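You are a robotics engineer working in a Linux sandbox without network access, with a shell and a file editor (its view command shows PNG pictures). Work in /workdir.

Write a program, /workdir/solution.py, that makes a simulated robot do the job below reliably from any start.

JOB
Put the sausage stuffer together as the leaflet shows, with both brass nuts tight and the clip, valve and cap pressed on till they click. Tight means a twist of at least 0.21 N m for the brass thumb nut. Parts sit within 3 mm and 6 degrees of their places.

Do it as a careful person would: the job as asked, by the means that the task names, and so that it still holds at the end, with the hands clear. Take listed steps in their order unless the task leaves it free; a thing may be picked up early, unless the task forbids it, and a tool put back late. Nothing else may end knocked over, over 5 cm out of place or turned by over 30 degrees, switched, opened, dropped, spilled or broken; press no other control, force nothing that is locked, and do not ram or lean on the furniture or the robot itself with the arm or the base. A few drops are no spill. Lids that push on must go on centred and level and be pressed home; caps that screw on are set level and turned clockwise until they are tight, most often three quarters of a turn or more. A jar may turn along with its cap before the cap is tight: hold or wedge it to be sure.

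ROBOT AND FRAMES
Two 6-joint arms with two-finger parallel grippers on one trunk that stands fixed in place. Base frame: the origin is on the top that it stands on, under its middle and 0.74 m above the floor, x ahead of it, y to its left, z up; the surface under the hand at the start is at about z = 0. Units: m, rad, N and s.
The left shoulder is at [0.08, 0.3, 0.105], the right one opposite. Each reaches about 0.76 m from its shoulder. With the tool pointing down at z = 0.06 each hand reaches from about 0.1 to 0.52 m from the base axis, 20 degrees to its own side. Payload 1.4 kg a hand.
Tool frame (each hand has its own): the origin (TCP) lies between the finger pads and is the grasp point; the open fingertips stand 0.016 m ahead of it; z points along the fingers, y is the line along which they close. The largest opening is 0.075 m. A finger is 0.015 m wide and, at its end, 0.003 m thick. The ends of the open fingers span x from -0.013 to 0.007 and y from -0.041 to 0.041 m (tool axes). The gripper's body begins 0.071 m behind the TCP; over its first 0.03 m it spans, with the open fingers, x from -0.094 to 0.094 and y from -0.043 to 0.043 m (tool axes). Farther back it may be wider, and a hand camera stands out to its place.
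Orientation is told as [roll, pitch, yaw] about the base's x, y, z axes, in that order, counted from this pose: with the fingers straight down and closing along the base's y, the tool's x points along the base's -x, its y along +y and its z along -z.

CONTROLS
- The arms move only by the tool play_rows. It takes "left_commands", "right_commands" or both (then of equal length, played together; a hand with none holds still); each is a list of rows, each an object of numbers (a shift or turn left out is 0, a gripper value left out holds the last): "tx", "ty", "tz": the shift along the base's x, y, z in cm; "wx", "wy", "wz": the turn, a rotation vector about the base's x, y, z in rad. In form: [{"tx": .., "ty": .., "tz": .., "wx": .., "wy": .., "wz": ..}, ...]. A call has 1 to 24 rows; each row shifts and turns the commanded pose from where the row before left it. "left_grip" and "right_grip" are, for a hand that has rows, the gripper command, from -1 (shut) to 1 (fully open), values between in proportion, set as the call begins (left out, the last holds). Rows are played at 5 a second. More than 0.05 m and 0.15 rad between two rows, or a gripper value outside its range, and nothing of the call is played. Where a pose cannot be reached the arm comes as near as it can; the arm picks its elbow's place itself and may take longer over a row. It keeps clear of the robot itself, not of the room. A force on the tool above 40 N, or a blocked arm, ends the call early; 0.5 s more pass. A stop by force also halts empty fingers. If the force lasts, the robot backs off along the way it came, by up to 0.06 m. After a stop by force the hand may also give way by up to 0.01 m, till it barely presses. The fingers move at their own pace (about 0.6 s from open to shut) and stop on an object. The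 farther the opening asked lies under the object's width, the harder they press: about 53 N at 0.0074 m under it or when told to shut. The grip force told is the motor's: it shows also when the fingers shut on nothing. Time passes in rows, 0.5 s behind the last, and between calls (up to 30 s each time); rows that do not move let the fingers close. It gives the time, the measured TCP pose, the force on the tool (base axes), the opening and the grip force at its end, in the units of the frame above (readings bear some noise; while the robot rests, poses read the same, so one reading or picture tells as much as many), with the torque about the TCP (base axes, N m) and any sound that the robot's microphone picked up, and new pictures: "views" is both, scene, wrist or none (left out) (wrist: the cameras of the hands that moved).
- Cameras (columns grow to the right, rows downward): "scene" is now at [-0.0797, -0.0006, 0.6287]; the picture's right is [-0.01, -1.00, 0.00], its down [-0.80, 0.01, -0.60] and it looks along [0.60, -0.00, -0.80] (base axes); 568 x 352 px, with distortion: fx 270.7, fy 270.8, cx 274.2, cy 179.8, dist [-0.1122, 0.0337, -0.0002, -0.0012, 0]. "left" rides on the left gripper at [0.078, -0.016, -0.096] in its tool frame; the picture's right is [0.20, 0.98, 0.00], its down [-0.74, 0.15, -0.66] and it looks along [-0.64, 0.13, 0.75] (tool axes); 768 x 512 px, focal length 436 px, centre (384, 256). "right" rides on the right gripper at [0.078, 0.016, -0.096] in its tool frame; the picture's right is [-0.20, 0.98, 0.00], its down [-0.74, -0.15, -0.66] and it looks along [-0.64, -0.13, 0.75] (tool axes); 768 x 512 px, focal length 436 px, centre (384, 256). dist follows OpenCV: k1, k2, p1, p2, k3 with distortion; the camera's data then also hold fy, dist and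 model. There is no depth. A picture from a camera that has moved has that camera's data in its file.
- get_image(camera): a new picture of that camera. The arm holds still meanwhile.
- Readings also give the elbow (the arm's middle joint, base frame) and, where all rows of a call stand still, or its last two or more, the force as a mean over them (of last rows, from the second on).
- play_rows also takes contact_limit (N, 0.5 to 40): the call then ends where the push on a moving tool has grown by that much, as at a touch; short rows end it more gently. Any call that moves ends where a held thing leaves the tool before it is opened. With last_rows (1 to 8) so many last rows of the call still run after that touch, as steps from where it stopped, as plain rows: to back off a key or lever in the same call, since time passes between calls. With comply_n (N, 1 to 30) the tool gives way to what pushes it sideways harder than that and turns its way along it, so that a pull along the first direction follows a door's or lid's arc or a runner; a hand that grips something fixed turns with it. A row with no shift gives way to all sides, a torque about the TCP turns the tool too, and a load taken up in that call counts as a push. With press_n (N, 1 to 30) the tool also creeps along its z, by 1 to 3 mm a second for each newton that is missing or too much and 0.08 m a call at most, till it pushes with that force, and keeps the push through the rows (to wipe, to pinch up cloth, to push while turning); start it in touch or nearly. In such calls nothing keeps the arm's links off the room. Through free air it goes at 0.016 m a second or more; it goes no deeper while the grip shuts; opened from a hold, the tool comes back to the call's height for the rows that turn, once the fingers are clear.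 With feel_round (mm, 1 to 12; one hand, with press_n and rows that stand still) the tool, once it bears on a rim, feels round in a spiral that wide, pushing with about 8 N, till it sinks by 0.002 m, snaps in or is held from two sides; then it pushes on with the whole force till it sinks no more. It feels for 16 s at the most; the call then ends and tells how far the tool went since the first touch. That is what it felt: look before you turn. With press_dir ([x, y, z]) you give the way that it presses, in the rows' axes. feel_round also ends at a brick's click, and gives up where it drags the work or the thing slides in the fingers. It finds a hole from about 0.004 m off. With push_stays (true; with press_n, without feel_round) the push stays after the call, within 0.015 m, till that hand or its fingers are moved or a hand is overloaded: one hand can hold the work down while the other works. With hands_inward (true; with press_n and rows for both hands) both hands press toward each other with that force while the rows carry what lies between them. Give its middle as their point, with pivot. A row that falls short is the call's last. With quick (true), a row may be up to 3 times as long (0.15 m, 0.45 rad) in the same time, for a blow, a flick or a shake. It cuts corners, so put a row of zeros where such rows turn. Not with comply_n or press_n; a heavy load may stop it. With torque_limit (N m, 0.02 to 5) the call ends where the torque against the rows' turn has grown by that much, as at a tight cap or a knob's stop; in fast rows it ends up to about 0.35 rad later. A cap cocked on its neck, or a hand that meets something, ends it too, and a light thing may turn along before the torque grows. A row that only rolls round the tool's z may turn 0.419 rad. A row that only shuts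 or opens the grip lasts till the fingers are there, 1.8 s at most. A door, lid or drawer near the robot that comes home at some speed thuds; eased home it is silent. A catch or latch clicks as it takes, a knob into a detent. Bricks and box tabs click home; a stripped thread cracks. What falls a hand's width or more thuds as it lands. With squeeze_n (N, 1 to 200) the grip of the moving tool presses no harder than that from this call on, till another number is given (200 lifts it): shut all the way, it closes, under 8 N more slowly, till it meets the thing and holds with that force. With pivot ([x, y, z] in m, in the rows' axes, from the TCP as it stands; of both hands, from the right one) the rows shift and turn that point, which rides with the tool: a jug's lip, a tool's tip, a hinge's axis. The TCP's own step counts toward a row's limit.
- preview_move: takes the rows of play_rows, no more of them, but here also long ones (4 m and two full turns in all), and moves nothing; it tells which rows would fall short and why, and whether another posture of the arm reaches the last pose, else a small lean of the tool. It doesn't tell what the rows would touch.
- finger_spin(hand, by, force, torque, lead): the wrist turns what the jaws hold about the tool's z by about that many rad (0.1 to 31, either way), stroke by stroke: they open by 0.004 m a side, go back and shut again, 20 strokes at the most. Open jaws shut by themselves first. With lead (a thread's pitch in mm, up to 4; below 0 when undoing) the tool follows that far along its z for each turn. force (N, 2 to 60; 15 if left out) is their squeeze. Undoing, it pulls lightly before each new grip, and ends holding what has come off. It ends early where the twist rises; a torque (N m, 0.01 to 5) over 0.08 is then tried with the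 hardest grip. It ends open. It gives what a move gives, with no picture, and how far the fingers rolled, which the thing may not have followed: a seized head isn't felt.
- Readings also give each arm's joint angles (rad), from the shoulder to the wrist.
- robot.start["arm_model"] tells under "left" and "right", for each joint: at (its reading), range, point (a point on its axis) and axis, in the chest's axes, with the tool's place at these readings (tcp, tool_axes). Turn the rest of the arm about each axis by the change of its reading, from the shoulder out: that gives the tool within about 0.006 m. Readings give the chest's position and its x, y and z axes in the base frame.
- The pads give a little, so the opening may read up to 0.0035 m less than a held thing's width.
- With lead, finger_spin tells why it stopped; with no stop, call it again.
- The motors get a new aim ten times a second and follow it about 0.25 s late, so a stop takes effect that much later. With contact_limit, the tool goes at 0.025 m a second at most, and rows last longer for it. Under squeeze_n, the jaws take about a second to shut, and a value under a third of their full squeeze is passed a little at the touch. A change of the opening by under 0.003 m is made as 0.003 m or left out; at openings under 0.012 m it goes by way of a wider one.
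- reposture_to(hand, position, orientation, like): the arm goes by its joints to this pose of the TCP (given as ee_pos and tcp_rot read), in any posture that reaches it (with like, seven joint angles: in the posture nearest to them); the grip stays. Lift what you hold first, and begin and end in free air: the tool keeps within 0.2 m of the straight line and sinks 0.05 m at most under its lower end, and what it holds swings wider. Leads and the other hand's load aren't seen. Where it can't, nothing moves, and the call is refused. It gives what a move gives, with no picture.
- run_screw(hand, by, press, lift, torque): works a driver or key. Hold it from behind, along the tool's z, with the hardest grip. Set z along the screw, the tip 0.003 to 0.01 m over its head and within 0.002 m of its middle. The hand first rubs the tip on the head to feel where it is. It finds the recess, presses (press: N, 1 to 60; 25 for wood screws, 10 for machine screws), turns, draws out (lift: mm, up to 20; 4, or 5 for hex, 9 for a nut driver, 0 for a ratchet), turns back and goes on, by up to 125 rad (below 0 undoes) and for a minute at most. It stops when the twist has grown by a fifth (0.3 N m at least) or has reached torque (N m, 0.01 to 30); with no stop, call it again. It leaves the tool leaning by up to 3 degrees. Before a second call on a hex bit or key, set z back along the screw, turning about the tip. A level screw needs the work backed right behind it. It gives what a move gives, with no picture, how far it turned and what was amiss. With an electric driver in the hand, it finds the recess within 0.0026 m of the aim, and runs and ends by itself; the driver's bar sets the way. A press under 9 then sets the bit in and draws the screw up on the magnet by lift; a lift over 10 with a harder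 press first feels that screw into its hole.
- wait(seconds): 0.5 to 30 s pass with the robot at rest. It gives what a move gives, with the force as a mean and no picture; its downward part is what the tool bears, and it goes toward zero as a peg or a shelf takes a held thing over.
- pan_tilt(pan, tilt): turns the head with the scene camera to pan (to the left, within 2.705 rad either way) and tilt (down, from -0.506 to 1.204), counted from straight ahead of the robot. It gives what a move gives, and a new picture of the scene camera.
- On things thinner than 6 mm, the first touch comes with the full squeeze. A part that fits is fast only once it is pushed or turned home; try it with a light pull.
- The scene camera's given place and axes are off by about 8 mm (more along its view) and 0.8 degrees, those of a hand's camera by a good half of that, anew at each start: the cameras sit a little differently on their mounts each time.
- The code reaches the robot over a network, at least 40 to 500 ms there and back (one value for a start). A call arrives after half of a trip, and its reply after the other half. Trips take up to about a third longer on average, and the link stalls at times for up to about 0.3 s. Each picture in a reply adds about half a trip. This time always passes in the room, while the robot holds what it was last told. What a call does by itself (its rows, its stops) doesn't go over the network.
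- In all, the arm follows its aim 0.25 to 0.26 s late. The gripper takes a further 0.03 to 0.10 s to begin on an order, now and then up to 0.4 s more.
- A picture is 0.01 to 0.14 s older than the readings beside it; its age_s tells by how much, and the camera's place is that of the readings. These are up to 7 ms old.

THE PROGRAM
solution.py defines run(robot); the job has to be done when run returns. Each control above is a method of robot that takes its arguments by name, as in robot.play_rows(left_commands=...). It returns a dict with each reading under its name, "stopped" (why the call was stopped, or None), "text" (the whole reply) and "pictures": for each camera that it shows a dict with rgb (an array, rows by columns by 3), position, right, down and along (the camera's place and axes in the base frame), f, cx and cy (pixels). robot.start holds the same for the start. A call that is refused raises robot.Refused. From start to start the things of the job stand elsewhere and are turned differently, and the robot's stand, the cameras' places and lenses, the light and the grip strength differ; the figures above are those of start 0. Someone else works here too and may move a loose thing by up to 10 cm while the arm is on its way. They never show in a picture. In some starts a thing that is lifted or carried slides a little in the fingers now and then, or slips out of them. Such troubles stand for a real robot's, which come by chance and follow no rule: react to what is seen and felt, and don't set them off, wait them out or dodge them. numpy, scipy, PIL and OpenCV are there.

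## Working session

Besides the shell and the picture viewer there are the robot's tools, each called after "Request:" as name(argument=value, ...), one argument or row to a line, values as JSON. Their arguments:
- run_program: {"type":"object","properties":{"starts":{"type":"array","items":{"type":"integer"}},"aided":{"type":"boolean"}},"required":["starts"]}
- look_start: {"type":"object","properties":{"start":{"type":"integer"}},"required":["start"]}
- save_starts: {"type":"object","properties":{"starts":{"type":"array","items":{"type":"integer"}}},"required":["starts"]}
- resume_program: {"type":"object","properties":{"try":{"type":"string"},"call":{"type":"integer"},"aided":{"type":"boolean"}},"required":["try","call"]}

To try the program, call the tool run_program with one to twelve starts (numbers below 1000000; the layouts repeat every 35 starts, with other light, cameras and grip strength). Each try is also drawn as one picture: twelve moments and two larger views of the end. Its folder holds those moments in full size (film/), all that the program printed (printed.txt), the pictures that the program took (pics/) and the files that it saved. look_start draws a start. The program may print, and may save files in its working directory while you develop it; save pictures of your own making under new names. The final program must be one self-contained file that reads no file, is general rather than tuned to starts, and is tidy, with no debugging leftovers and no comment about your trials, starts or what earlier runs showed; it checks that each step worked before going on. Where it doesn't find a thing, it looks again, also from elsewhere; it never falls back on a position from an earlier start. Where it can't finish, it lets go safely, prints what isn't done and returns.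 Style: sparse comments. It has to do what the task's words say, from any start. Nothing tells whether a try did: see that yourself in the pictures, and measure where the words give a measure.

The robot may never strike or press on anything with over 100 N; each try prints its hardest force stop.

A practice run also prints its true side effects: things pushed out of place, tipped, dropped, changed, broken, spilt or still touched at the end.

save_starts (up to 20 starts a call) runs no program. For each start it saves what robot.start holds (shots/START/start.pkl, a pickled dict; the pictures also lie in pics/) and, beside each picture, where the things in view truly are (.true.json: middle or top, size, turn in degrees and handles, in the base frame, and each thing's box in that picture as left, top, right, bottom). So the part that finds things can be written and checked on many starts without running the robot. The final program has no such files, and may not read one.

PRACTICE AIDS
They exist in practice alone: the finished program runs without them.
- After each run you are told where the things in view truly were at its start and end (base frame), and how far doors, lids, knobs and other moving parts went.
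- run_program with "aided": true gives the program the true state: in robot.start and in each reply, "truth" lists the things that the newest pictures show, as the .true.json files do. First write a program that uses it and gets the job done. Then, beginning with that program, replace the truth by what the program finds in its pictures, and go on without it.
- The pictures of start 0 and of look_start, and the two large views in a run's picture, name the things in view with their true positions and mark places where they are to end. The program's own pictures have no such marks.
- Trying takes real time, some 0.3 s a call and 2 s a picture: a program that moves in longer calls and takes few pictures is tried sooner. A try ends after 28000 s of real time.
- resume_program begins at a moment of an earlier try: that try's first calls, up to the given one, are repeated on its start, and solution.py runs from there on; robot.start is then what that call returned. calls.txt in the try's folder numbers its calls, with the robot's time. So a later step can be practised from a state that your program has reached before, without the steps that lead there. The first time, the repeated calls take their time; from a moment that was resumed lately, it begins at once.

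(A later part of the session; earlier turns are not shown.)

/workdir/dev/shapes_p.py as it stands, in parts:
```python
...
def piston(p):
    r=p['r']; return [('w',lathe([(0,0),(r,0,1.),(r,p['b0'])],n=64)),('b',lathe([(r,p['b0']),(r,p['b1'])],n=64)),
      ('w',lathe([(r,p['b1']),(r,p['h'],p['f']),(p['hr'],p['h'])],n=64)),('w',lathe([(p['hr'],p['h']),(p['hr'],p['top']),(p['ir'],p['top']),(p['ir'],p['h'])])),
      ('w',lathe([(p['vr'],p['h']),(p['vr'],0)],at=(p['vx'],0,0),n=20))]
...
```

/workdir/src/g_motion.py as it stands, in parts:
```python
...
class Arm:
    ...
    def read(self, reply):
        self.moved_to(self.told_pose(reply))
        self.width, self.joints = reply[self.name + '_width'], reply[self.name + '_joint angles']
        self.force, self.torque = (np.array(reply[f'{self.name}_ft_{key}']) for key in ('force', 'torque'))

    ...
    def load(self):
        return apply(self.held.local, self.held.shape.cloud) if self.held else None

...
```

View /tmp/m.png

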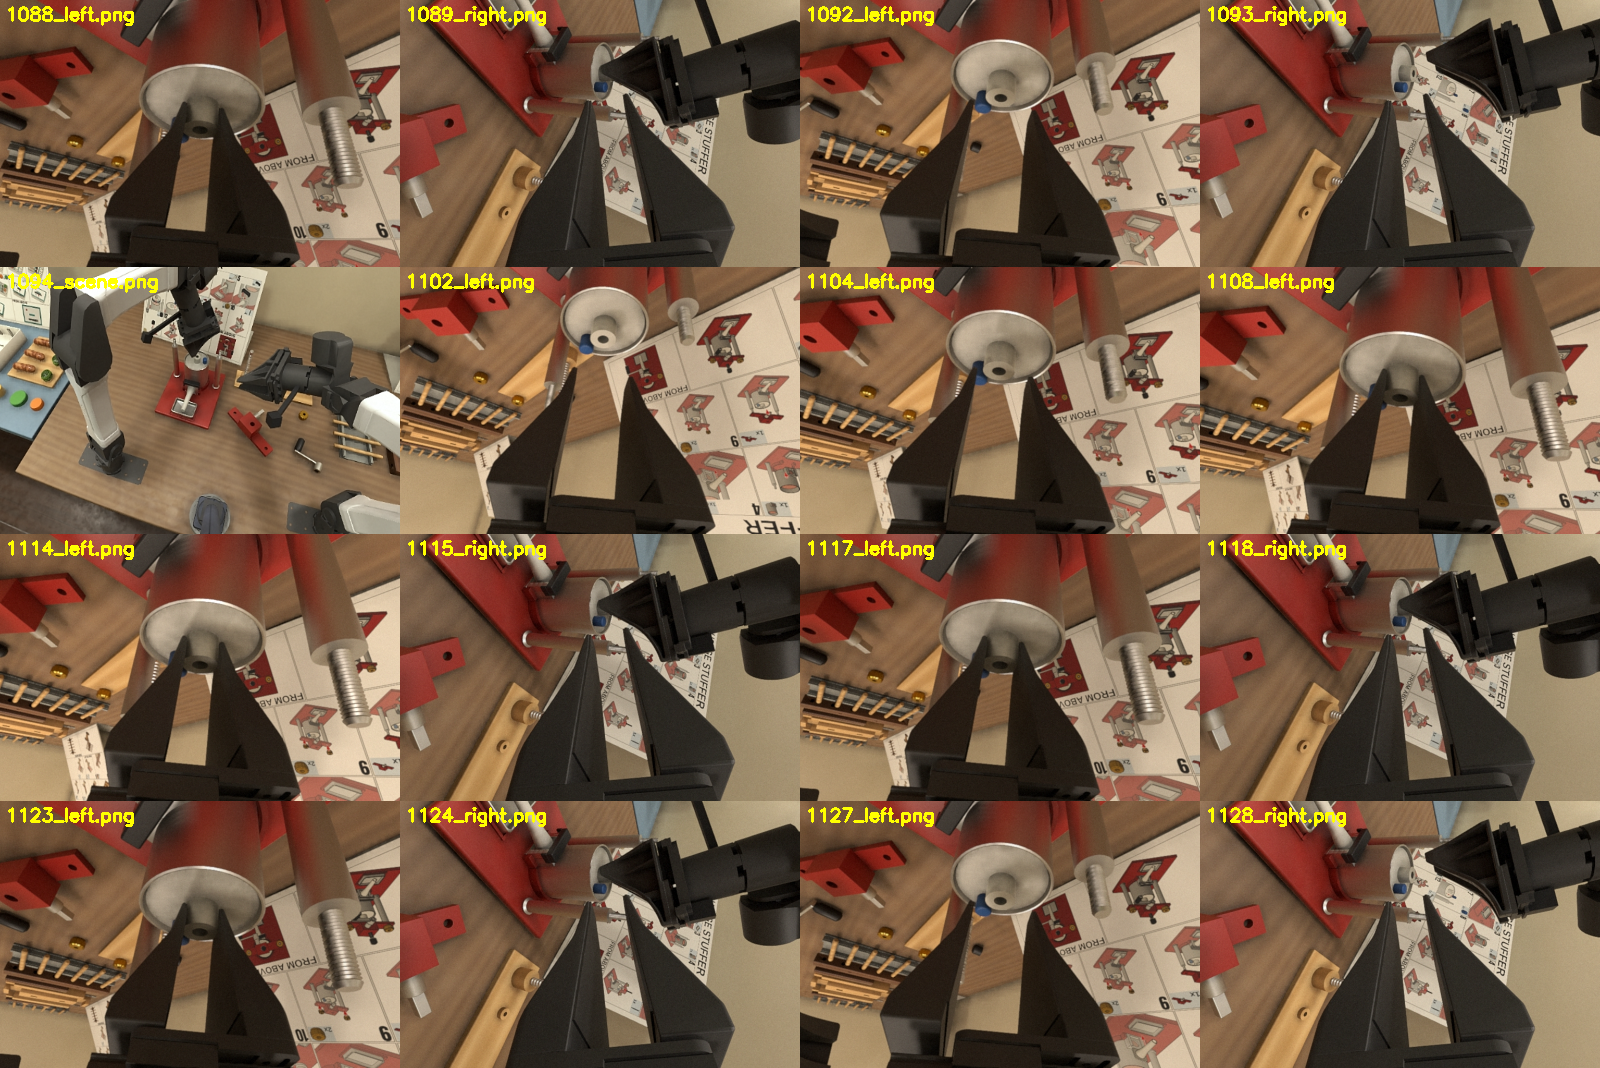

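```bash
cd /workdir && python3 - <<'E'
import json,glob,os,numpy as np
from scipy.spatial.transform import Rotation as Ro
fs=sorted(glob.glob('runs/047_start479/pics/*left.json'),key=lambda f:int(os.path.basename(f).split('_')[0]))
last=None
for f in fs:
    n=int(os.path.basename(f).split('_')[0])
    if not 900<n<1300: continue
    j=json.load(open(f)); R=np.array([j['right'],j['down'],j['along']]).T; p=np.array(j['position'])
    if last is not None:
        d=Ro.from_matrix(R@last[0].T).as_rotvec()
        print(n,np.round(np.degrees(d),1),np.round((p-last[1])*1000,1))
    last=R,p
E
grep -h "piston" runs/046_start468/log.txt | grep -v "saw\|search\|MISSED\|candidate" | tail -30
```

```text
916 [-0.  0. -0.] [ 0.  -0.1 -0.2]
919 [-0.  0. -0.] [0. 0. 0.]
922 [-0.  0. -0.] [ 0.   0.  -0.1]
934 [-0.1  0.  -0. ] [ 0.1 -0.1 -0.1]
943 [-0. -0. -0.] [0. 0. 0.]
947 [-0. -0. -0.] [0.1 0.  0. ]
958 [ 45.6 -16.6 -27.2] [ -87.9 -131.2 -117.8]
965 [ 26.4 -17.1 -99.7] [ 19.9 161.1  14.3]
967 [-0.6  0.3 -0.4] [  4.9 -14.7 -44. ]
971 [-0.  -0.1 -0. ] [  6.5  -7.  -27.2]
977 [0.1 0.  0. ] [0.  0.  0.2]
980 [-0.7 -0.5 -2.5] [ 3.5  5.8 -1.9]
985 [ 0.   0.4 -0.6] [1.9 0.5 0.7]
989 [0.3 0.5 0.1] [-5.7 13.3 37.1]
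999 [ 0.2 -0.4  4. ] [-13.6   1.1  36.3]
1001 [ 0.4  0.3 -0.2] [  8.6 -12.7 -44.3]
1005 [ 0.1 -0.1  0.5] [  4.3 -10.4 -26.4]
1011 [0.1 0.  0. ] [0.1 0.  0.2]
1015 [-0.7 -0.6 -5.5] [ 8.   8.6 -1.8]
1021 [-0.  0. -0.] [ 0.1  0.2 -0.4]
1025 [ 0.2 -0.   0.4] [-6.1 12.4 37.7]
1035 [-0.1  0.5  4.5] [-14.6   5.2  34.5]
1037 [0.1 0.3 0.1] [  8.2 -15.5 -43. ]
1041 [ 0.3 -0.4  0.2] [  4.  -10.2 -27.7]
1047 [ 0.  -0.1  0.2] [-0.2 -0.4 -0.2]
1050 [-0.3 -0.4 -2.8] [ 4.2  5.8 -1.4]
1054 [-0.1  0.2 -0.6] [ 0.8 -0.4  0. ]
1058 [0.2 0.5 0.3] [-5.9 13.8 37.6]
1068 [-0.1 -0.3  4.2] [-14.2   3.4  34.9]
1070 [-0.  -0.  -0.1] [  8.3 -16.5 -44.7]
1074 [ 0.2  0.4 -0. ] [  5.8  -6.6 -25.7]
1080 [ 0.  -0.1 -0.1] [-0.2 -0.3 -0.1]
1083 [-0.2 -0.3 -3.4] [ 5.6  6.  -0.9]
1088 [-0.1 -0.1 -0.5] [ 0.7  0.6 -0.5]
1092 [0.3 0.3 0. ] [-7.  12.1 37.5]
1102 [-0.8 -0.1  4. ] [-14.6   5.7  35. ]
1104 [ 0.2  0.1 -0.2] [ 11.6 -15.5 -47. ]
1108 [ 0.6 -0.1  0.2] [  3.1 -10.  -25. ]
1114 [0.1 0.  0.1] [-0.2 -0.2  0. ]
1117 [-0.4 -0.2 -4.3] [ 7.4  7.9 -0.6]
1123 [-0.   0.3 -0.5] [ 1.1  0.  -0.3]
1127 [0.3 0.4 0. ] [-6.6 13.3 37.7]
1137 [-0.5 -0.5  5.5] [-16.1   1.4  34.6]
1139 [ 0.1 -0.2 -0.4] [  9.3 -14.  -44.4]
1143 [0.1 0.  0.5] [  3.   -7.8 -26.4]
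1149 [-0.  -0.1 -0. ] [-0.1  0.1 -0.1]
1152 [-0.3  0.1 -4.8] [ 8.6  8.4 -0.3]
1157 [-0.1 -0.1 -0.4] [-0.1 -0.1 -0.5]
1161 [0.4 0.2 0.1] [-5.8 12.2 35. ]
1171 [-0.2  0.1  5.7] [-16.6   1.9  37. ]
1173 [ 0.2 -0.2 -0.1] [  9.8 -14.  -44.7]
1177 [0.3 0.3 0.2] [  5.  -10.7 -25.3]
1183 [0.1 0.  0. ] [0.  0.  0.2]
1186 [ 0.1  0.1 -5.3] [9.1 8.1 0.2]
1191 [-0.6 -0.4 -0.4] [-0.1  1.8 -1.6]
1195 [-0.  -0.1  0.1] [-6.2 11.8 36.3]
1205 [-0.2  0.2  4.9] [-16.4   4.3  33.8]
1207 [ 0.1  0.3 -0.2] [  9.7 -14.6 -42.7]
1211 [ 0.6 -0.3  0.5] [  4.4  -9.2 -26.8]
1218 [0. 0. 0.] [ 0.1 -0.1  0.1]
1221 [-0.3 -0.2 -5.2] [ 7.6  7.2 -1. ]
1226 [-0.2 -0.2 -0.1] [ 0.1  0.6 -0.7]
1230 [0.  0.3 0.1] [-5.5 13.1 35.4]
1241 [0.  0.1 5.3] [-17.1   2.2  36.5]
1243 [-0.1  0.   0.3] [  7.7 -14.7 -43.1]
1247 [0.5 0.  0. ] [  5.6  -8.8 -27.5]
1253 [-0.1 -0.1 -0. ] [ 0.   0.  -0.3]
1256 [-0.5 -0.1 -5.8] [ 9.4  9.6 -1.3]
1261 [ 0.1  0.1 -0.3] [-0.1 -1.2  0.4]
1265 [0.2 0.2 0.2] [-4.7 13.2 37.2]
1275 [-0.4 -0.2  5.3] [-16.9   1.8  34.4]
1277 [0.6 0.1 0.1] [  7.6 -14.7 -44.4]
1281 [-0.3 -0.1 -0.1] [  5.3  -8.8 -26.2]
1287 [-0.  -0.1 -0. ] [ 0.3 -0.2 -0.4]
1290 [-0.1 -0.1 -5.9] [ 9.8  9.4 -0.3]
1295 [-0.1 -0.  -0.4] [ 0.4 -0.1 -0.5]
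1299 [-0.   0.3 -0.3] [-4.1 14.4 37.3]
#16 33s       cand piston sup 0.82 col 0.87 len 493 sur 3.4 shown 0.39 apart 0.90 [155.82 226.58  15.4 ]
#26 58s       cand piston sup 0.79 col 0.77 len 318 sur 0.2 shown 0.47 apart 0.99 [157.68 225.34  18.04]
#35 78s       cand piston sup 0.23 col 0.53 len 630 sur 0.2 shown 1.00 apart 1.00 [400.29 455.71  17.4 ]
#45 96s       cand piston sup 0.81 col 0.83 len 649 sur 0.6 shown 1.00 apart 0.99 [151.57 228.14  18.18]
#45 96s       cand piston sup 0.14 col 0.04 len 72 sur 1.1 shown 0.16 apart 0.99 [246.59 367.18  17.72]
#45 96s FOUND piston [151.67 228.16  18.  ] sup 0.81 col 0.83 len 649 sur 0.6 0
#129 274s inspect piston left
#559 932s ===== piston
#560 932s move piston left True 
#571 954s pick piston [0.2 0.0 0.0 | 0.0 -0.1 -0.1] opening 29.00
#573 957s pick piston [0.4 0.1 0.1 | -0.0 -0.1 -0.0] opening 29.00
#590 984s move piston left False 
#596 993s pick piston [0.1 1.1 -0.0 | 0.2 -0.1 0.6] opening 29.00
#598 996s pick piston [0.2 1.4 -0.1 | 0.7 -0.1 2.0] opening 29.00
#617 1022s look piston [0.9 -0.8 51.9 | 0.2 -0.1 2.2]
#620 1025s look piston [-0.7 -0.1 28.2 | -0.3 0.5 0.4]
#623 1027s look piston [-0.3 0.3 23.8 | -0.1 0.1 0.0]
#626 1030s look piston [-0.6 -0.1 15.6 | -0.3 0.2 0.3]
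#629 1034s look piston [-0.5 -0.5 0.4 | 0.0 0.1 0.1]
#635 1040s look piston [-0.2 -0.4 0.1 | -0.1 -0.2 0.4]
#639 1046s look piston [-0.3 -0.5 0.1 | -0.2 -0.2 -1.0]
#706 1153s piston [0.0 0.6 -0.1 | -0.2 -0.0 0.5]
#706 1153s ===== piston
```

```bash
cd /workdir && python3 - <<'E'
import cv2,glob,os,numpy as np
fs=sorted(glob.glob('runs/047_start480/pics/*.png'),key=lambda f:int(os.path.basename(f).split('_')[0]))
print(len(fs))
calls={int(l.split()[0]):float(l.split()[1]) for l in open('runs/047_start480/calls.txt')}
print([os.path.basename(f)[:-4] for f in fs if 200<int(os.path.basename(f).split('_')[0])<480])
E
awk '$2>500 && $2<840' runs/047_start480/calls.txt | awk '{printf "%s:%s:%s  ", $1,$2,substr($4,1,4)} END{print ""}' | fold -w 200 | head -14
```

```text
761
['202_right', '207_right', '212_right', '222_left', '232_right', '241_left', '251_right', '261_left', '266_left', '272_left', '281_right', '291_left', '296_left', '301_left', '302_scene', '308_left', '310_left', '315_left', '322_left', '328_left', '329_right', '331_left', '332_right', '334_left', '335_right', '338_left', '339_right', '341_left', '342_right', '345_left', '346_right', '347_scene', '358_left', '360_left', '366_left', '373_scene', '378_left', '387_left', '397_right', '406_left', '417_right', '423_right', '428_right', '438_left', '443_left', '446_left', '451_left', '456_left', '466_right', '476_left']
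303:501.2:get_  304:504.3:play  305:507.3:play  306:507.3:get_  307:507.8:get_  308:508.2:get_  309:511.1:prev  310:514.4:play  311:515.2:repo  312:516.8:play  313:517.0:prev  314:517.1:prev  315:522.
5:play  316:524.5:play  317:525.2:repo  318:526.8:play  319:526.9:get_  320:528.9:play  321:529.0:get_  322:530.8:play  323:532.6:play  324:533.6:play  325:535.5:play  326:535.6:get_  327:537.2:prev  
328:537.4:prev  329:542.8:play  330:545.6:play  331:546.4:repo  332:547.9:play  333:548.0:get_  334:550.9:prev  335:554.9:play  336:555.6:repo  337:557.8:play  338:557.9:get_  339:560.4:prev  340:565.
8:play  341:568.3:play  342:569.1:repo  343:571.6:play  344:572.4:repo  345:572.6:prev  346:574.6:play  347:574.6:get_  348:576.2:prev  349:580.2:play  350:581.0:repo  351:582.6:play  352:582.8:prev  
353:587.4:play  354:588.2:repo  355:589.8:play  356:589.8:get_  357:590.5:prev  358:595.1:play  359:595.9:repo  360:597.4:play  361:597.6:prev  362:600.4:play  363:601.1:repo  364:602.7:play  365:602.
8:get_  366:603.0:prev  367:605.8:play  368:606.6:repo  369:608.2:play  370:608.3:prev  371:613.8:play  372:615.3:play  373:616.1:repo  374:617.7:play  375:617.7:get_  376:618.4:prev  377:623.8:play  
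378:624.6:play  379:625.4:repo  380:627.1:play  381:627.2:get_  382:627.8:prev  383:632.0:play  384:632.8:repo  385:634.4:play  386:634.5:get_  387:637.9:prev  388:642.6:play  389:643.4:repo  390:644.
9:play  391:645.0:prev  392:648.0:play  393:648.8:repo  394:650.4:play  395:650.4:get_  396:658.0:prev  397:661.8:play  398:662.5:repo  399:664.7:play  400:664.8:get_  401:668.3:prev  402:670.2:play  
403:670.3:get_  404:670.8:prev  405:674.0:play  406:674.8:repo  407:676.3:play  408:676.4:get_  409:676.7:prev  410:679.5:play  411:680.2:repo  412:681.8:play  413:681.9:get_  414:682.1:prev  415:685.
7:play  416:686.5:repo  417:688.1:play  418:688.2:prev  419:690.9:play  420:691.7:repo  421:693.2:play  422:693.3:get_  423:694.2:prev  424:697.0:play  425:697.7:repo  426:699.3:play  427:699.5:prev  
428:704.9:play  429:706.5:play  430:707.2:repo  431:709.4:play  432:709.5:get_  433:711.8:prev  434:715.0:play  435:715.8:repo  436:717.4:play  437:717.4:get_  438:718.1:prev  439:723.5:play  440:725.
7:play  441:726.4:repo  442:728.2:play  443:728.3:get_  444:728.6:prev  445:734.0:play  446:739.0:play  447:739.8:repo  448:741.9:play  449:742.0:get_  450:742.4:prev  451:747.8:play  452:749.2:play  
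453:749.9:repo  454:751.5:play  455:751.6:prev  456:756.3:play  457:757.1:repo  458:759.3:play  459:759.3:get_  460:759.9:prev  461:765.3:play  462:766.2:play  463:767.0:repo  464:769.2:play  465:769.
2:get_  466:769.5:prev  467:771.7:play  468:772.5:repo  469:774.0:play  470:774.3:prev  471:778.1:play  472:778.9:repo  473:780.4:play  474:780.5:get_  475:780.8:prev  476:784.7:play  477:785.4:repo  
```

```bash
cd /workdir && for d in runs/04[2-6]_start*; do [ -f $d/log.txt ] || continue; n=$(grep -c "move piston.*False" $d/log.txt); if [ $n -gt 1 ]; then echo "== $d $n"; grep -h "move piston\|look piston\|[0-9]s piston \[\|===== \(piston\|valve\|yoke\)" $d/log.txt | awk '/move piston/{c++} c>=1' | tail -22 | cut -c1-90; fi; done | head -150
```

```text
== runs/044_start366 2
#388 804s move piston left False 
#420 859s look piston [3.4 0.3 52.6 | -0.3 -0.4 -0.3]
#424 865s look piston [-0.0 0.6 28.0 | -0.1 -0.1 -0.1]
#427 868s look piston [0.3 -0.2 24.8 | -0.2 0.0 -0.2]
#430 873s look piston [-0.0 0.5 15.8 | 0.1 -0.0 0.1]
#433 877s look piston [-0.3 -0.5 0.4 | 0.3 -0.0 -0.2]
#439 885s look piston [-0.3 -0.4 0.1 | -0.0 0.1 -0.8]
#443 892s look piston [-0.2 -0.4 0.2 | -0.0 0.3 -0.9]
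#443 892s ===== valve
#583 1169s piston [0.4 0.2 0.1 | 0.0 0.5 -10.4]
#583 1169s ===== piston
#584 1169s move piston left False 
#605 1202s look piston [-0.3 0.4 0.0 | -0.4 0.1 -10.2]
#608 1206s look piston [-0.2 0.4 0.4 | 0.2 -0.1 -0.6]
#613 1213s look piston [-0.2 0.3 0.0 | 0.1 0.2 -1.4]
#617 1220s look piston [-0.1 0.3 0.1 | -0.1 0.3 -1.5]
#617 1220s ===== yoke
== runs/044_start379 2
#518 939s move piston left False 
#553 996s look piston [-2.1 -3.4 49.8 | -0.6 0.3 -0.3]
#556 999s look piston [-0.2 -0.3 28.5 | -0.0 -0.2 -0.0]
#559 1002s look piston [0.3 -0.6 24.7 | 0.0 -0.1 0.2]
#562 1005s look piston [0.5 -0.3 15.5 | -0.1 0.1 0.2]
#565 1008s look piston [0.6 0.2 -0.0 | 0.1 -0.0 -0.1]
#570 1012s look piston [0.6 0.4 -0.1 | -0.0 -0.1 -1.2]
#574 1019s look piston [0.6 0.6 -0.1 | -0.1 0.1 -1.4]
#574 1019s ===== valve
#729 1282s piston [0.3 0.2 -0.1 | -0.5 0.2 4.9]
#729 1282s ===== piston
#730 1282s move piston left False 
#749 1307s look piston [0.2 -0.7 0.3 | 0.1 0.6 6.5]
#752 1310s look piston [-0.9 -0.2 0.3 | -0.2 0.4 2.8]
#757 1315s look piston [-0.7 0.1 0.1 | -0.3 0.4 2.4]
#761 1321s look piston [-0.6 0.2 0.1 | -0.3 0.3 2.5]
#761 1321s ===== yoke
== runs/044_start380 2
#505 815s move piston left False 
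#539 870s look piston [1.7 -0.8 52.5 | 0.1 0.1 -0.0]
#543 874s look piston [-0.5 -0.2 26.5 | -0.2 0.1 0.3]
#546 876s look piston [0.3 0.5 24.0 | 0.0 -0.0 0.1]
#550 880s look piston [-0.8 -2.0 22.0 | -0.0 0.0 0.0]
#556 886s look piston [-0.7 -0.9 17.6 | -0.2 0.1 0.1]
#559 889s look piston [-0.2 -0.0 1.2 | 0.1 -0.2 -0.3]
#565 895s look piston [-0.6 -0.3 0.2 | 0.0 -0.1 -0.0]
#569 901s look piston [-0.7 -0.4 0.1 | -0.2 -0.1 0.3]
#569 901s ===== valve
#1871 2640s piston [-0.5 0.4 -0.0 | 0.4 -0.1 14.1]
#1871 2640s ===== piston
#1872 2640s move piston left False 
#1891 2663s look piston [-0.4 0.3 -0.0 | -0.1 -0.1 15.1]
#1894 2667s look piston [0.4 0.3 0.0 | 0.0 -0.1 -0.5]
#1899 2672s look piston [0.6 0.2 -0.0 | -0.1 -0.2 -1.0]
#1903 2677s look piston [0.6 0.4 -0.1 | -0.0 -0.1 -0.9]
#1903 2677s ===== yoke
== runs/044_start382 2
#389 694s move piston left False 
#419 738s look piston [0.9 -0.3 51.6 | -0.4 0.1 0.0]
#423 742s look piston [-1.1 -0.4 26.3 | -0.1 0.4 0.4]
#426 744s look piston [-0.1 0.1 25.0 | -0.0 0.1 0.5]
#429 747s look piston [0.1 -0.4 16.2 | -0.0 -0.0 0.1]
#432 750s look piston [-0.1 0.2 0.2 | -0.0 -0.0 0.0]
#437 755s look piston [-0.1 0.2 0.2 | -0.1 0.0 0.2]
#441 760s look piston [-0.0 0.2 0.2 | -0.1 0.1 -0.1]
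#441 760s ===== valve
#612 1091s piston [0.2 -0.7 0.0 | 0.0 -0.1 -10.7]
#612 1091s ===== piston
#613 1091s move piston right False 
#632 1112s look piston [0.6 -0.6 0.7 | -0.0 -0.1 -9.2]
#635 1114s look piston [-0.0 -0.3 0.3 | 0.0 0.2 -0.2]
#641 1121s look piston [-0.3 0.3 0.1 | -0.4 0.0 1.0]
#645 1126s look piston [-0.3 0.3 0.1 | -0.2 0.1 0.9]
#645 1126s ===== yoke
== runs/044_start387 3
#484 1000s move piston left False 
#515 1059s look piston [-1.0 -1.2 52.9 | -0.1 0.1 -0.3]
#518 1064s look piston [-0.5 0.7 28.4 | -0.1 0.3 0.1]
#521 1068s look piston [-0.1 0.9 24.1 | -0.1 0.2 0.3]
#524 1072s look piston [-0.2 -0.3 15.8 | -0.0 -0.0 -0.8]
#527 1076s look piston [-0.3 -0.4 0.3 | 0.2 -0.1 -0.1]
#532 1083s look piston [0.1 0.4 0.2 | -0.3 0.1 -0.1]
#536 1090s look piston [0.2 0.3 -0.0 | -0.3 -0.1 2.1]
#536 1090s ===== valve
#783 1559s piston [-3.1 -1.0 3.2 | 5.4 0.3 31.1]
#783 1559s ===== piston
#784 1559s move piston left False 
#1335 2736s move piston left False 
#1358 2769s look piston [0.1 -0.7 50.6 | -0.2 0.0 0.2]
#1361 2774s look piston [0.6 0.9 28.4 | -0.2 0.1 -0.1]
#1364 2777s look piston [-0.2 -0.4 24.6 | 0.0 0.0 0.6]
#1367 2782s look piston [-0.9 -0.4 16.2 | 0.0 0.2 0.4]
#1370 2786s look piston [-0.7 -0.5 0.2 | -0.1 0.1 0.2]
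#1375 2793s look piston [-0.0 0.4 0.1 | -0.3 -0.3 -0.8]
#1379 2800s look piston [-0.0 0.5 0.0 | -0.2 -0.3 -0.8]
#1379 2800s ===== yoke
== runs/045_start391 2
#343 739s move piston left True 
#372 790s move piston left False 
#400 836s look piston [-0.4 -1.5 51.3 | -0.4 0.1 -0.3]
#403 840s look piston [0.2 0.4 29.0 | -0.0 0.0 1.3]
#406 844s look piston [-0.6 2.2 26.6 | 0.7 -0.4 1.2]
#409 848s look piston [0.3 -0.7 16.0 | 0.3 0.0 0.5]
#413 853s look piston [0.3 0.2 10.0 | 0.0 0.3 0.3]
#417 859s look piston [-0.2 -0.0 1.2 | 0.6 -0.3 -0.6]
#423 867s look piston [-0.6 -0.4 0.2 | -0.1 -0.2 -0.5]
#427 874s look piston [-0.6 0.1 0.2 | -0.1 -0.3 -1.3]
#427 874s ===== valve
#530 1073s piston [0.2 0.5 0.0 | -0.2 0.0 5.1]
#530 1073s ===== piston
#531 1073s move piston left False 
#554 1111s look piston [0.4 0.7 0.0 | -0.3 -0.1 6.7]
#557 1116s look piston [0.4 -0.7 0.1 | -0.1 0.2 1.0]
#561 1122s look piston [0.2 -0.6 0.2 | -0.0 0.2 0.9]
#565 1131s look piston [0.5 -0.3 0.0 | 0.2 -0.1 0.3]
#565 1131s ===== yoke
== runs/045_start392 2
#293 550s move piston left True 
#325 610s move piston left False 
#352 656s look piston [1.2 2.7 53.1 | 0.3 -0.3 0.4]
#356 662s look piston [0.2 -0.3 28.8 | -0.1 -0.0 0.0]
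#359 665s look piston [-0.9 -0.5 24.2 | -0.2 0.2 -0.7]
#363 669s look piston [-0.4 -0.1 24.1 | -0.1 0.1 -0.2]
#369 677s look piston [-0.9 -0.6 15.5 | -0.7 0.6 -0.2]
#372 681s look piston [-0.6 -0.5 0.3 | 0.1 -0.0 0.3]
#378 689s look piston [-0.6 -0.4 0.1 | -0.1 0.0 0.7]
#382 695s look piston [-0.6 -0.5 0.1 | -0.2 0.0 0.3]
#382 695s ===== valve
#487 890s piston [-0.4 0.1 -0.2 | -0.2 0.1 4.6]
#487 890s ===== piston
#488 890s move piston right False 
#511 926s look piston [-0.2 0.7 0.1 | -0.3 0.1 3.7]
#514 929s look piston [0.5 0.4 0.3 | 0.2 0.2 -0.0]
#519 934s look piston [0.0 0.5 0.1 | -0.1 0.1 -0.3]
#523 942s look piston [0.1 0.3 0.1 | -0.1 0.3 0.1]
#523 942s ===== yoke
== runs/045_start394 2
#370 594s move piston left False 
#402 646s look piston [-2.3 -3.6 30.0 | -0.8 0.6 -2.5]
#406 650s look piston [1.3 1.4 27.2 | -0.0 0.1 1.2]
#409 653s look piston [0.5 1.4 25.3 | -0.0 0.2 0.3]
#413 656s look piston [1.8 2.9 25.3 | 0.2 -0.1 0.5]
#418 662s look piston [-2.0 -0.0 19.2 | -1.6 0.3 -2.6]
#421 667s look piston [0.3 -0.5 0.6 | -0.0 0.2 -0.3]
#427 675s look piston [0.3 -0.3 0.4 | -0.0 -0.0 0.6]
#431 680s look piston [0.3 -0.3 0.3 | 0.0 -0.1 -5.4]
#432 680s move piston left False 
#453 705s look piston [0.4 0.1 0.3 | -0.2 -0.1 -0.5]
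#457 708s look piston [0.3 0.0 0.7 | -0.1 -0.1 -0.8]
#462 713s look piston [0.2 0.1 0.2 | -0.0 -0.1 0.2]
#466 718s look piston [0.3 0.2 0.3 | -0.1 -0.1 -1.2]
```

```bash
cd /workdir && cat > /tmp/sheet.py <<'E'
import cv2,glob,os,sys,numpy as np
d=sys.argv[1]; want=sys.argv[2].split(',')
ims=[]
for w in want:
    f=glob.glob(d+'/pics/%s_*.png'%w)[0]
    im=cv2.resize(cv2.imread(f),(480,320)); cv2.putText(im,os.path.basename(f),(5,20),0,0.6,(0,255,255),2); ims.append(im)
while len(ims)%3: ims.append(0*ims[0])
cv2.imwrite('/tmp/m.png',np.vstack([np.hstack(ims[i:i+3]) for i in range(0,len(ims),3)]))
E
python3 /tmp/sheet.py runs/047_start480 347,358,360,366,373,378,387,397,406,417,423,428
```

```text
(no output)
```

View /tmp/m.png

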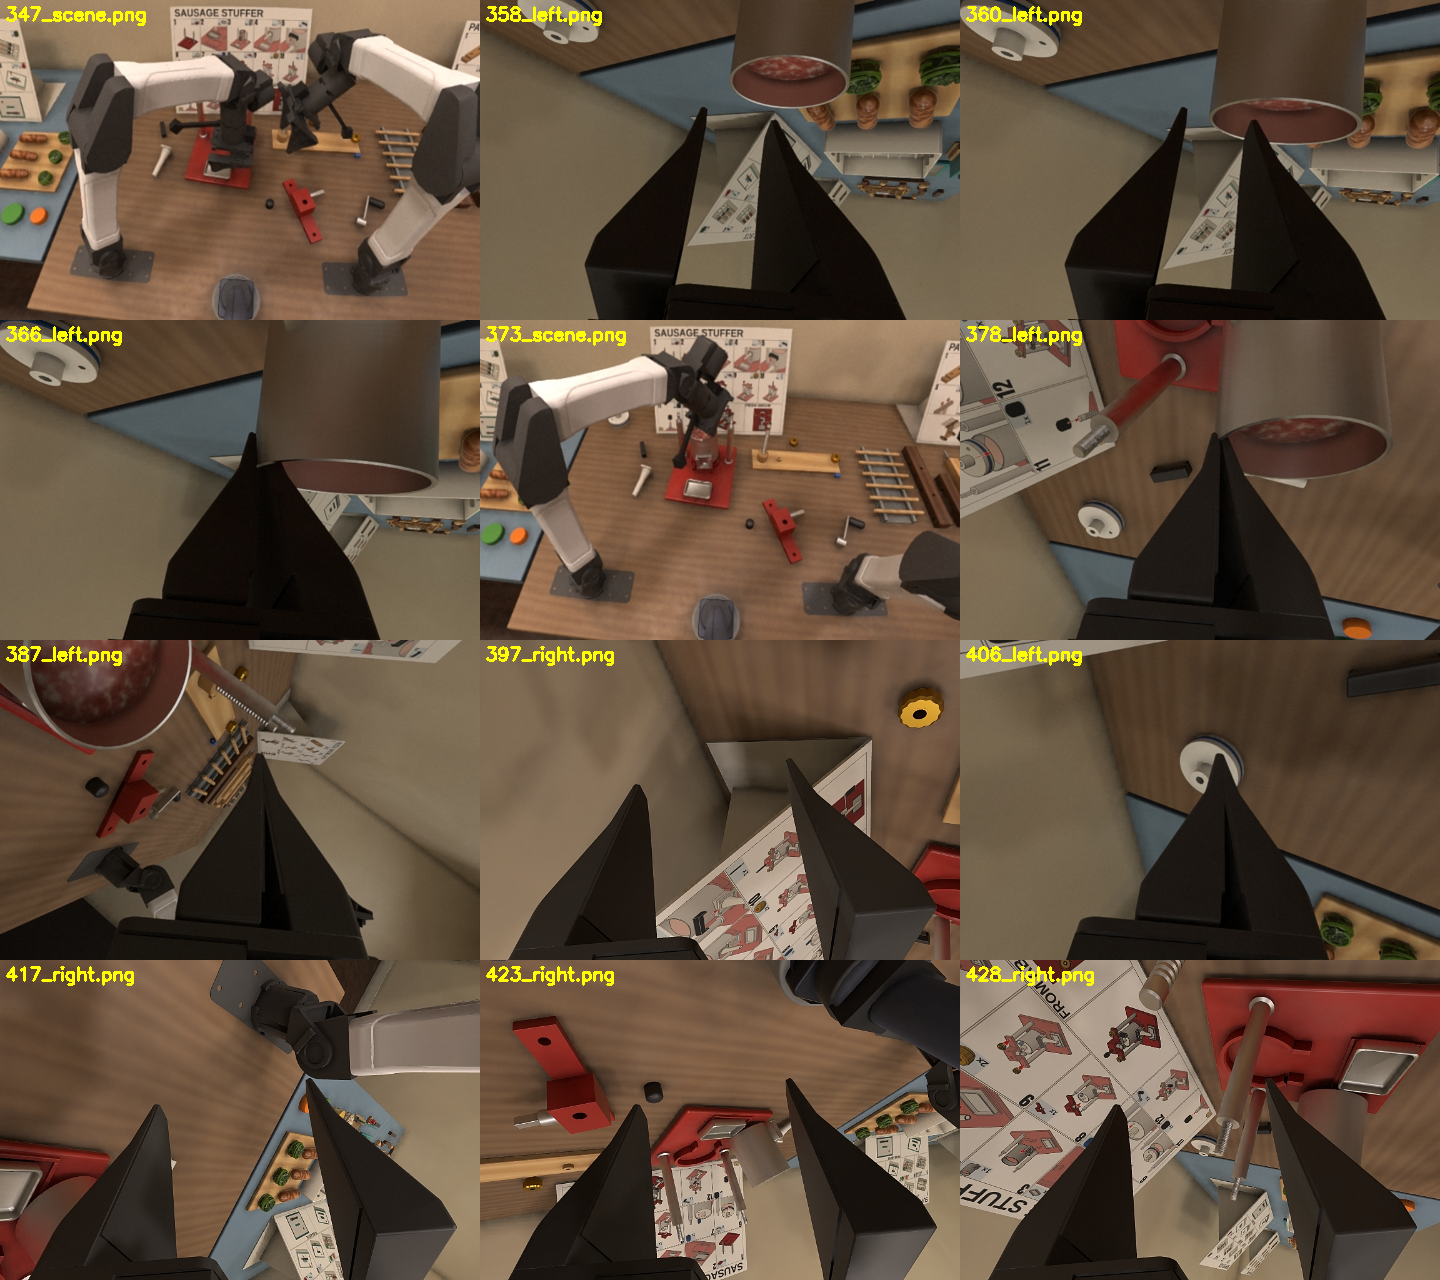

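```bash
cd /workdir && cat > /tmp/w.py <<'E'
import pickle,glob,re,numpy as np
for d in sorted(glob.glob('runs/04[4-6]_start*')):
    try: log=pickle.load(open(d+'/log.pkl','rb'))
    except Exception as e: continue
    txt=open(d+'/log.txt').read().split('\n')
    byc={c:(n,kw,r) for c,n,kw,r in log}
    marks=[(int(l.split()[0][1:]),l) for l in txt if re.match(r'#\d+ \d+s (width|move |=====|TROUBLE)',l)]
    for i,(c,l) in enumerate(marks):
        if ' width' in l and i and 'move barrel' in marks[i-1][1]:
            arm=marks[i-1][1].split()[4]; end=marks[i+1][0]
            w=[(byc[k][2][arm+'_width']*1000,byc[k][2][arm+'_grasp_force']) for k in range(c,end+1) if k in byc and arm+'_width' in byc[k][2]]
            w=[x for x in w if x[0]<5]
            print(d[5:],arm,l.split()[3:],'n',len(w),'min %.2f max %.2f last %.2f'%(min(x[0] for x in w),max(x[0] for x in w),w[-1][0]),'F %.0f'%w[0][1],marks[i+1][1][10:70] if 'TROU' in marks[i+1][1] else '')
E
python3 /tmp/w.py; grep -n "barrel" src/b_shapes.py | head; grep -n "empty\|held_width" src/*.py
```

```text
044_start362 left ['3.10', '2.20'] n 3 min 0.00 max 3.10 last 0.00 F 51 TROUBLE the barrel did not come up: stopped in row 7 (left h
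044_start362 left ['4.30', '2.20'] n 3 min 0.00 max 4.30 last 0.00 F 50 TROUBLE the barrel did not come up: stopped in row 7 (left h
044_start362 left ['3.10', '2.20'] n 12 min 3.10 max 3.10 last 3.10 F 51 
044_start366 left ['3.20', '2.20'] n 7 min 3.20 max 3.20 last 3.20 F 51 
044_start366 left ['3.50', '2.20'] n 14 min 3.20 max 3.50 last 3.20 F 51 
044_start372 left ['4.00', '2.20'] n 10 min 3.80 max 4.00 last 3.80 F 58 
044_start372 left ['3.20', '2.20'] n 59 min 3.10 max 3.20 last 3.10 F 58 
044_start373 left ['4.00', '2.20'] n 8 min 4.00 max 4.00 last 4.00 F 50 
044_start373 left ['4.00', '2.20'] n 14 min 3.80 max 4.00 last 3.80 F 50 
044_start377 left ['3.60', '2.20'] n 31 min 3.60 max 3.60 last 3.60 F 53 
044_start379 left ['3.90', '2.20'] n 2 min 3.90 max 3.90 last 3.90 F 57 TROUBLE in hand there is no free path
044_start379 left ['3.90', '2.20'] n 15 min 3.90 max 3.90 last 3.90 F 57 
044_start380 left ['4.30', '2.20'] n 120 min 4.30 max 4.30 last 4.30 F 58 
044_start382 right ['4.10', '2.20'] n 18 min 4.10 max 4.10 last 4.10 F 55 
044_start384 left ['4.30', '2.20'] n 38 min 4.30 max 4.30 last 4.30 F 52 
044_start385 left ['4.00', '2.20'] n 15 min 4.00 max 4.00 last 4.00 F 53 
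044_start386 left ['3.70', '2.20'] n 15 min 3.30 max 3.70 last 3.30 F 51 
044_start387 left ['3.20', '2.20'] n 27 min 3.00 max 3.20 last 3.00 F 56 
045_start388 left ['4.20', '2.20'] n 83 min 4.20 max 4.20 last 4.20 F 56  TROUBLE in hand the barrel does not go in
045_start388 left ['3.20', '2.20'] n 15 min 3.20 max 3.20 last 3.20 F 57 
045_start389 left ['3.20', '2.20'] n 16 min 3.10 max 3.20 last 3.10 F 60 
045_start390 left ['4.00', '2.20'] n 21 min 4.00 max 4.00 last 4.00 F 59 
045_start391 left ['4.10', '2.20'] n 14 min 4.10 max 4.10 last 4.10 F 59 
045_start392 left ['3.00', '2.20'] n 14 min 3.00 max 3.00 last 3.00 F 54 
045_start393 left ['3.20', '2.20'] n 15 min 3.20 max 3.40 last 3.40 F 60 
045_start394 left ['4.00', '2.20'] n 36 min 3.80 max 4.00 last 3.80 F 58 
045_start395 right ['3.90', '2.20'] n 14 min 3.90 max 3.90 last 3.90 F 60 
045_start415 left ['4.60', '2.20'] n 14 min 4.30 max 4.60 last 4.30 F 58 
045_start420 left ['3.60', '2.20'] n 14 min 3.60 max 3.60 last 3.60 F 53 
045_start421 left ['3.20', '2.20'] n 19 min 3.20 max 3.20 last 3.20 F 50 
045_start422 left ['3.50', '2.20'] n 13 min 3.40 max 3.50 last 3.40 F 57 
046_start455 left ['3.70', '2.20'] n 13 min 3.70 max 3.70 last 3.70 F 53 
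046_start457 left ['3.40', '2.20'] n 3 min 0.00 max 3.40 last 0.00 F 57 TROUBLE the barrel did not come up: stopped in row 7 (left h
046_start457 left ['3.70', '2.20'] n 31 min 3.70 max 3.70 last 3.70 F 57 
046_start458 left ['3.80', '2.20'] n 46 min 3.80 max 4.10 last 3.80 F 57 
046_start461 left ['3.40', '2.20'] n 58 min 3.30 max 3.40 last 3.30 F 59 
046_start463 left ['3.40', '2.20'] n 18 min 3.40 max 3.40 last 3.40 F 60 
046_start466 left ['3.50', '2.20'] n 14 min 3.50 max 3.50 last 3.50 F 59 
046_start468 left ['4.20', '2.20'] n 8 min 4.20 max 4.20 last 4.20 F 56 
046_start468 left ['3.00', '2.20'] n 42 min 2.10 max 3.00 last 2.10 F 56 
046_start469 left ['3.40', '2.20'] n 28 min 0.00 max 3.40 last 0.00 F 54  TROUBLE in hand the barrel has slipped out
046_start470 left ['3.30', '2.20'] n 29 min 3.30 max 3.60 last 3.30 F 53 
046_start472 left ['3.50', '2.20'] n 8 min 3.50 max 3.50 last 3.50 F 55 
046_start472 right ['3.50', '2.20'] n 13 min 3.50 max 3.50 last 3.50 F 55 
046_start473 left ['3.50', '2.20'] n 28 min 3.50 max 4.00 last 3.50 F 53 
046_start474 left ['3.50', '2.20'] n 82 min 3.50 max 3.70 last 3.70 F 59 TROUBLE in hand the barrel does not go in
046_start474 left ['4.10', '2.20'] n 15 min 4.10 max 4.10 last 4.10 F 60 
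70:def barrel_shape():
142:        frame=frame_shape(), barrel=barrel_shape(), horn=horn_shape(), clip=clip_shape(), piston=piston_shape(),
src/b_shapes.py:29:        empty = np.ones(np.ceil((skin.max(0) + 0.08 - self.corner) / self.cell).astype(int), bool)
src/b_shapes.py:30:        empty[tuple(((skin - self.corner) / self.cell).astype(int).T)] = False
src/b_shapes.py:31:        self.field = (ndimage.distance_transform_edt(empty) * self.cell).astype(np.float32)
src/g_motion.py:41:        self.held, self.grasped, self.held_width = None, None, 0
src/g_motion.py:77:    def empty(self):
src/g_motion.py:78:        return self.width < min(0.45 * self.held_width, 4 * MM)
src/m_handle.py:73:    arm.held, arm.grasped, arm.held_width = body, centre, arm.width
src/m_handle.py:79:    if arm.empty:
src/m_handle.py:248:        if self.arm.held and self.arm.empty:
src/n_job.py:141:    """Leaves both hands empty and off the work, whatever went wrong."""
src/n_job.py:144:        if body and arm.empty:
src/n_job.py:162:            if not (again and step.body.shape.round and arm.held) or arm.empty or step.engaged:
src/n_job.py:214:    """Goes on with a task, from empty hands and through setbacks, until it says that it is done."""
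```

```bash
cd /workdir && python3 - <<'E'
import cv2,glob,os,numpy as np
d='runs/047_start479'
ims=[]
for w in (1081,1084,1089,1093,1115,1118,1124,1128):
    im=cv2.imread(f'{d}/pics/{w}_right.png')
    b=(im[...,0].astype(int)-im[...,2]>25); b[:, :300]=0; b[:,500:]=0; b[250:]=0
    ys,xs=np.nonzero(b); print(w,len(xs),xs.mean().round(2),ys.mean().round(2))
    c=cv2.resize(im[60:230,290:460],(400,400),interpolation=cv2.INTER_CUBIC); c=cv2.convertScaleAbs(c,alpha=1.4); cv2.putText(c,str(w),(5,20),0,0.7,(0,255,255),2); ims.append(c)
cv2.imwrite('/tmp/m.png',np.vstack([np.hstack(ims[:4]),np.hstack(ims[4:])]))
E
grep -h "nowhere" runs/04[0-6]_start*/log.txt | wc -l; for d in runs/04[0-6]_start*; do n=$(grep -c nowhere $d/log.txt 2>/dev/null); [ "${n:-0}" -gt 0 ] && echo $d $n $(tail -c 200 $d/printed.txt | tr '\n' ' ' | cut -c1-100); done; grep -h "did not come up" runs/046_start457/log.txt
```

```text
1081 291 387.87 165.99
1084 344 386.61 165.98
1089 294 387.69 165.9
1093 318 388.82 166.54
1115 291 384.57 166.53
1118 286 384.95 166.77
1124 290 385.45 167.1
1128 309 386.95 167.3
21
runs/044_start380 7 survey 251s 16 views Not done, as the crank is nowhere to be seen: crank calls 5199 robot 8356s real
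runs/044_start386 13 survey 245s 13 views Not done, as the horn is nowhere to be seen: horn, clip, piston, valve, yoke, f
runs/044_start387 1 survey 389s 20 views calls 1987 robot 4104s real 6437s cpu 728s MB 544
#240 515s TROUBLE the barrel did not come up: stopped in row 7 (left hand): the held thing left the tool; the commanded pose is now the measured one
```

View /tmp/m.png

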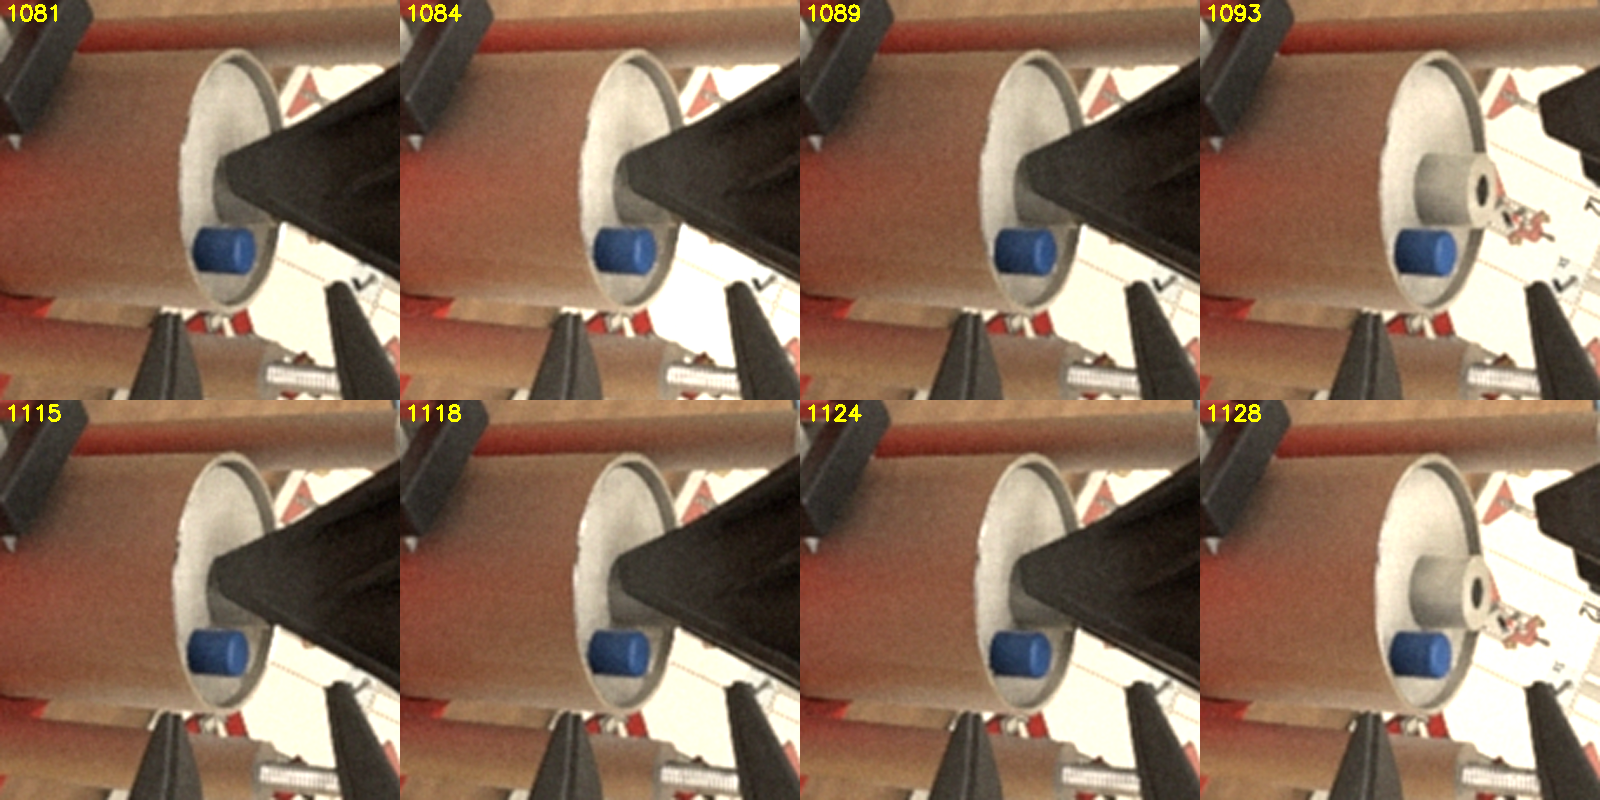

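```bash
cd /workdir && python3 - <<'E'
import cv2,glob,os,numpy as np
d='runs/047_start479'
ims=[]
for a,b in ((1149,1152),(1287,1290)):
    A,B=(cv2.convertScaleAbs(cv2.imread(f'{d}/pics/{w}_left.png'),alpha=1.5) for w in (a,b))
    g=[cv2.cvtColor(x,cv2.COLOR_BGR2GRAY) for x in (A,B)]
    ims.append(np.hstack([A,np.dstack([g[1],g[1],g[0]])]))
cv2.imwrite('/tmp/m.png',np.vstack(ims))
E
grep -n "def piston_shape" -A14 src/b_shapes.py; grep -n "def plan_nudge" -A22 src/j_plan.py; grep -n "class Site" -B2 -A12 src/*.py | head -50; grep -n "Site = " src/*.py
```

```text
95:def piston_shape():
96-    return Shape([(WHITE, lathe([(0, 0), (36, 0, 1.5), (36, 6)], n=64)), (BLUE, lathe([(36, 6), (36, 11)], n=64)),
97-                  (WHITE, lathe([(36, 11), (36, 18, 1), (11, 18)], n=64)),
98-                  (WHITE, lathe([(11, 18), (11, 36), (4.9, 36), (4.9, 18)]))],
99-                 sites=[Site((0, 0, 28), R @ EX, 22, 0, 8) for R in ALL_ROUND[:12]], lean=50, lathed=True)
100-
101-
102-def yoke_shape():
103-    lofts = [(RED, box(-86, 86, -15.9, 15.9, 0.3, 9.7)), (RED, box(-19.8, 33.8, -21.9, 21.9, 10, 45)),
104-             (STEEL, lathe([(9, 22), (9, 43.9), (0, 43.9)], at=(16, 0, 28.2), R=FRONT)),
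105-             (STEEL, box(11.4, 20.6, -67.9, -43.9, 23.6, 32.8))]
106-    lofts += [(HOLE, lathe([(r, z), (r, 0)], at=(x, 0, 0), n=24))
107-              for x, r, z in ((-70, 4.9, 9.7), (70, 4.9, 9.7), (0, 6.5, 45))]
108-    return Shape(lofts, lean=60, sites=[Site((7, -3, 33), EX, 53.6, 10, 12), Site((-5, 0, 35), EY, 43.8, 10, 10, 0.4)])
109-
353:def plan_nudge(world, body, seat):
354-    """The move that takes a part which is part way in by a short way to its seat, if there is one."""
355-    hold = best_leg(body, holds_at(world, body, body.T, 0 * EZ, True), holds_at(world, body, seat, 0 * EZ, False))[1]
356-    return hold and Move(body, hold, None)
357-
358-
359-def lift_for(world, body):
360-    """How far a part has to go straight up to come free of where it is."""
361-    heights = np.arange(0.02, 0.11, 0.005)
362-    gaps = np.full(len(heights), FAR)
363-    cloud = apply(body.T, body.shape.cloud) + heights[:, None, None] * EZ
364-    for other in world.bodies:
365-        if other.known and other is not body and other.kind != 'leaflet':
366-            gaps = np.minimum(gaps, other.shape.distance(apply(inv(other.T), cloud)).min(1))
367-    return (heights[np.argmax(gaps > 6 * MM)] + 0.008) * EZ
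src/b_shapes.py:14:Site = collections.namedtuple('Site', 'centre axis width half_length half_height cost rough', defaults=[0, False])
```

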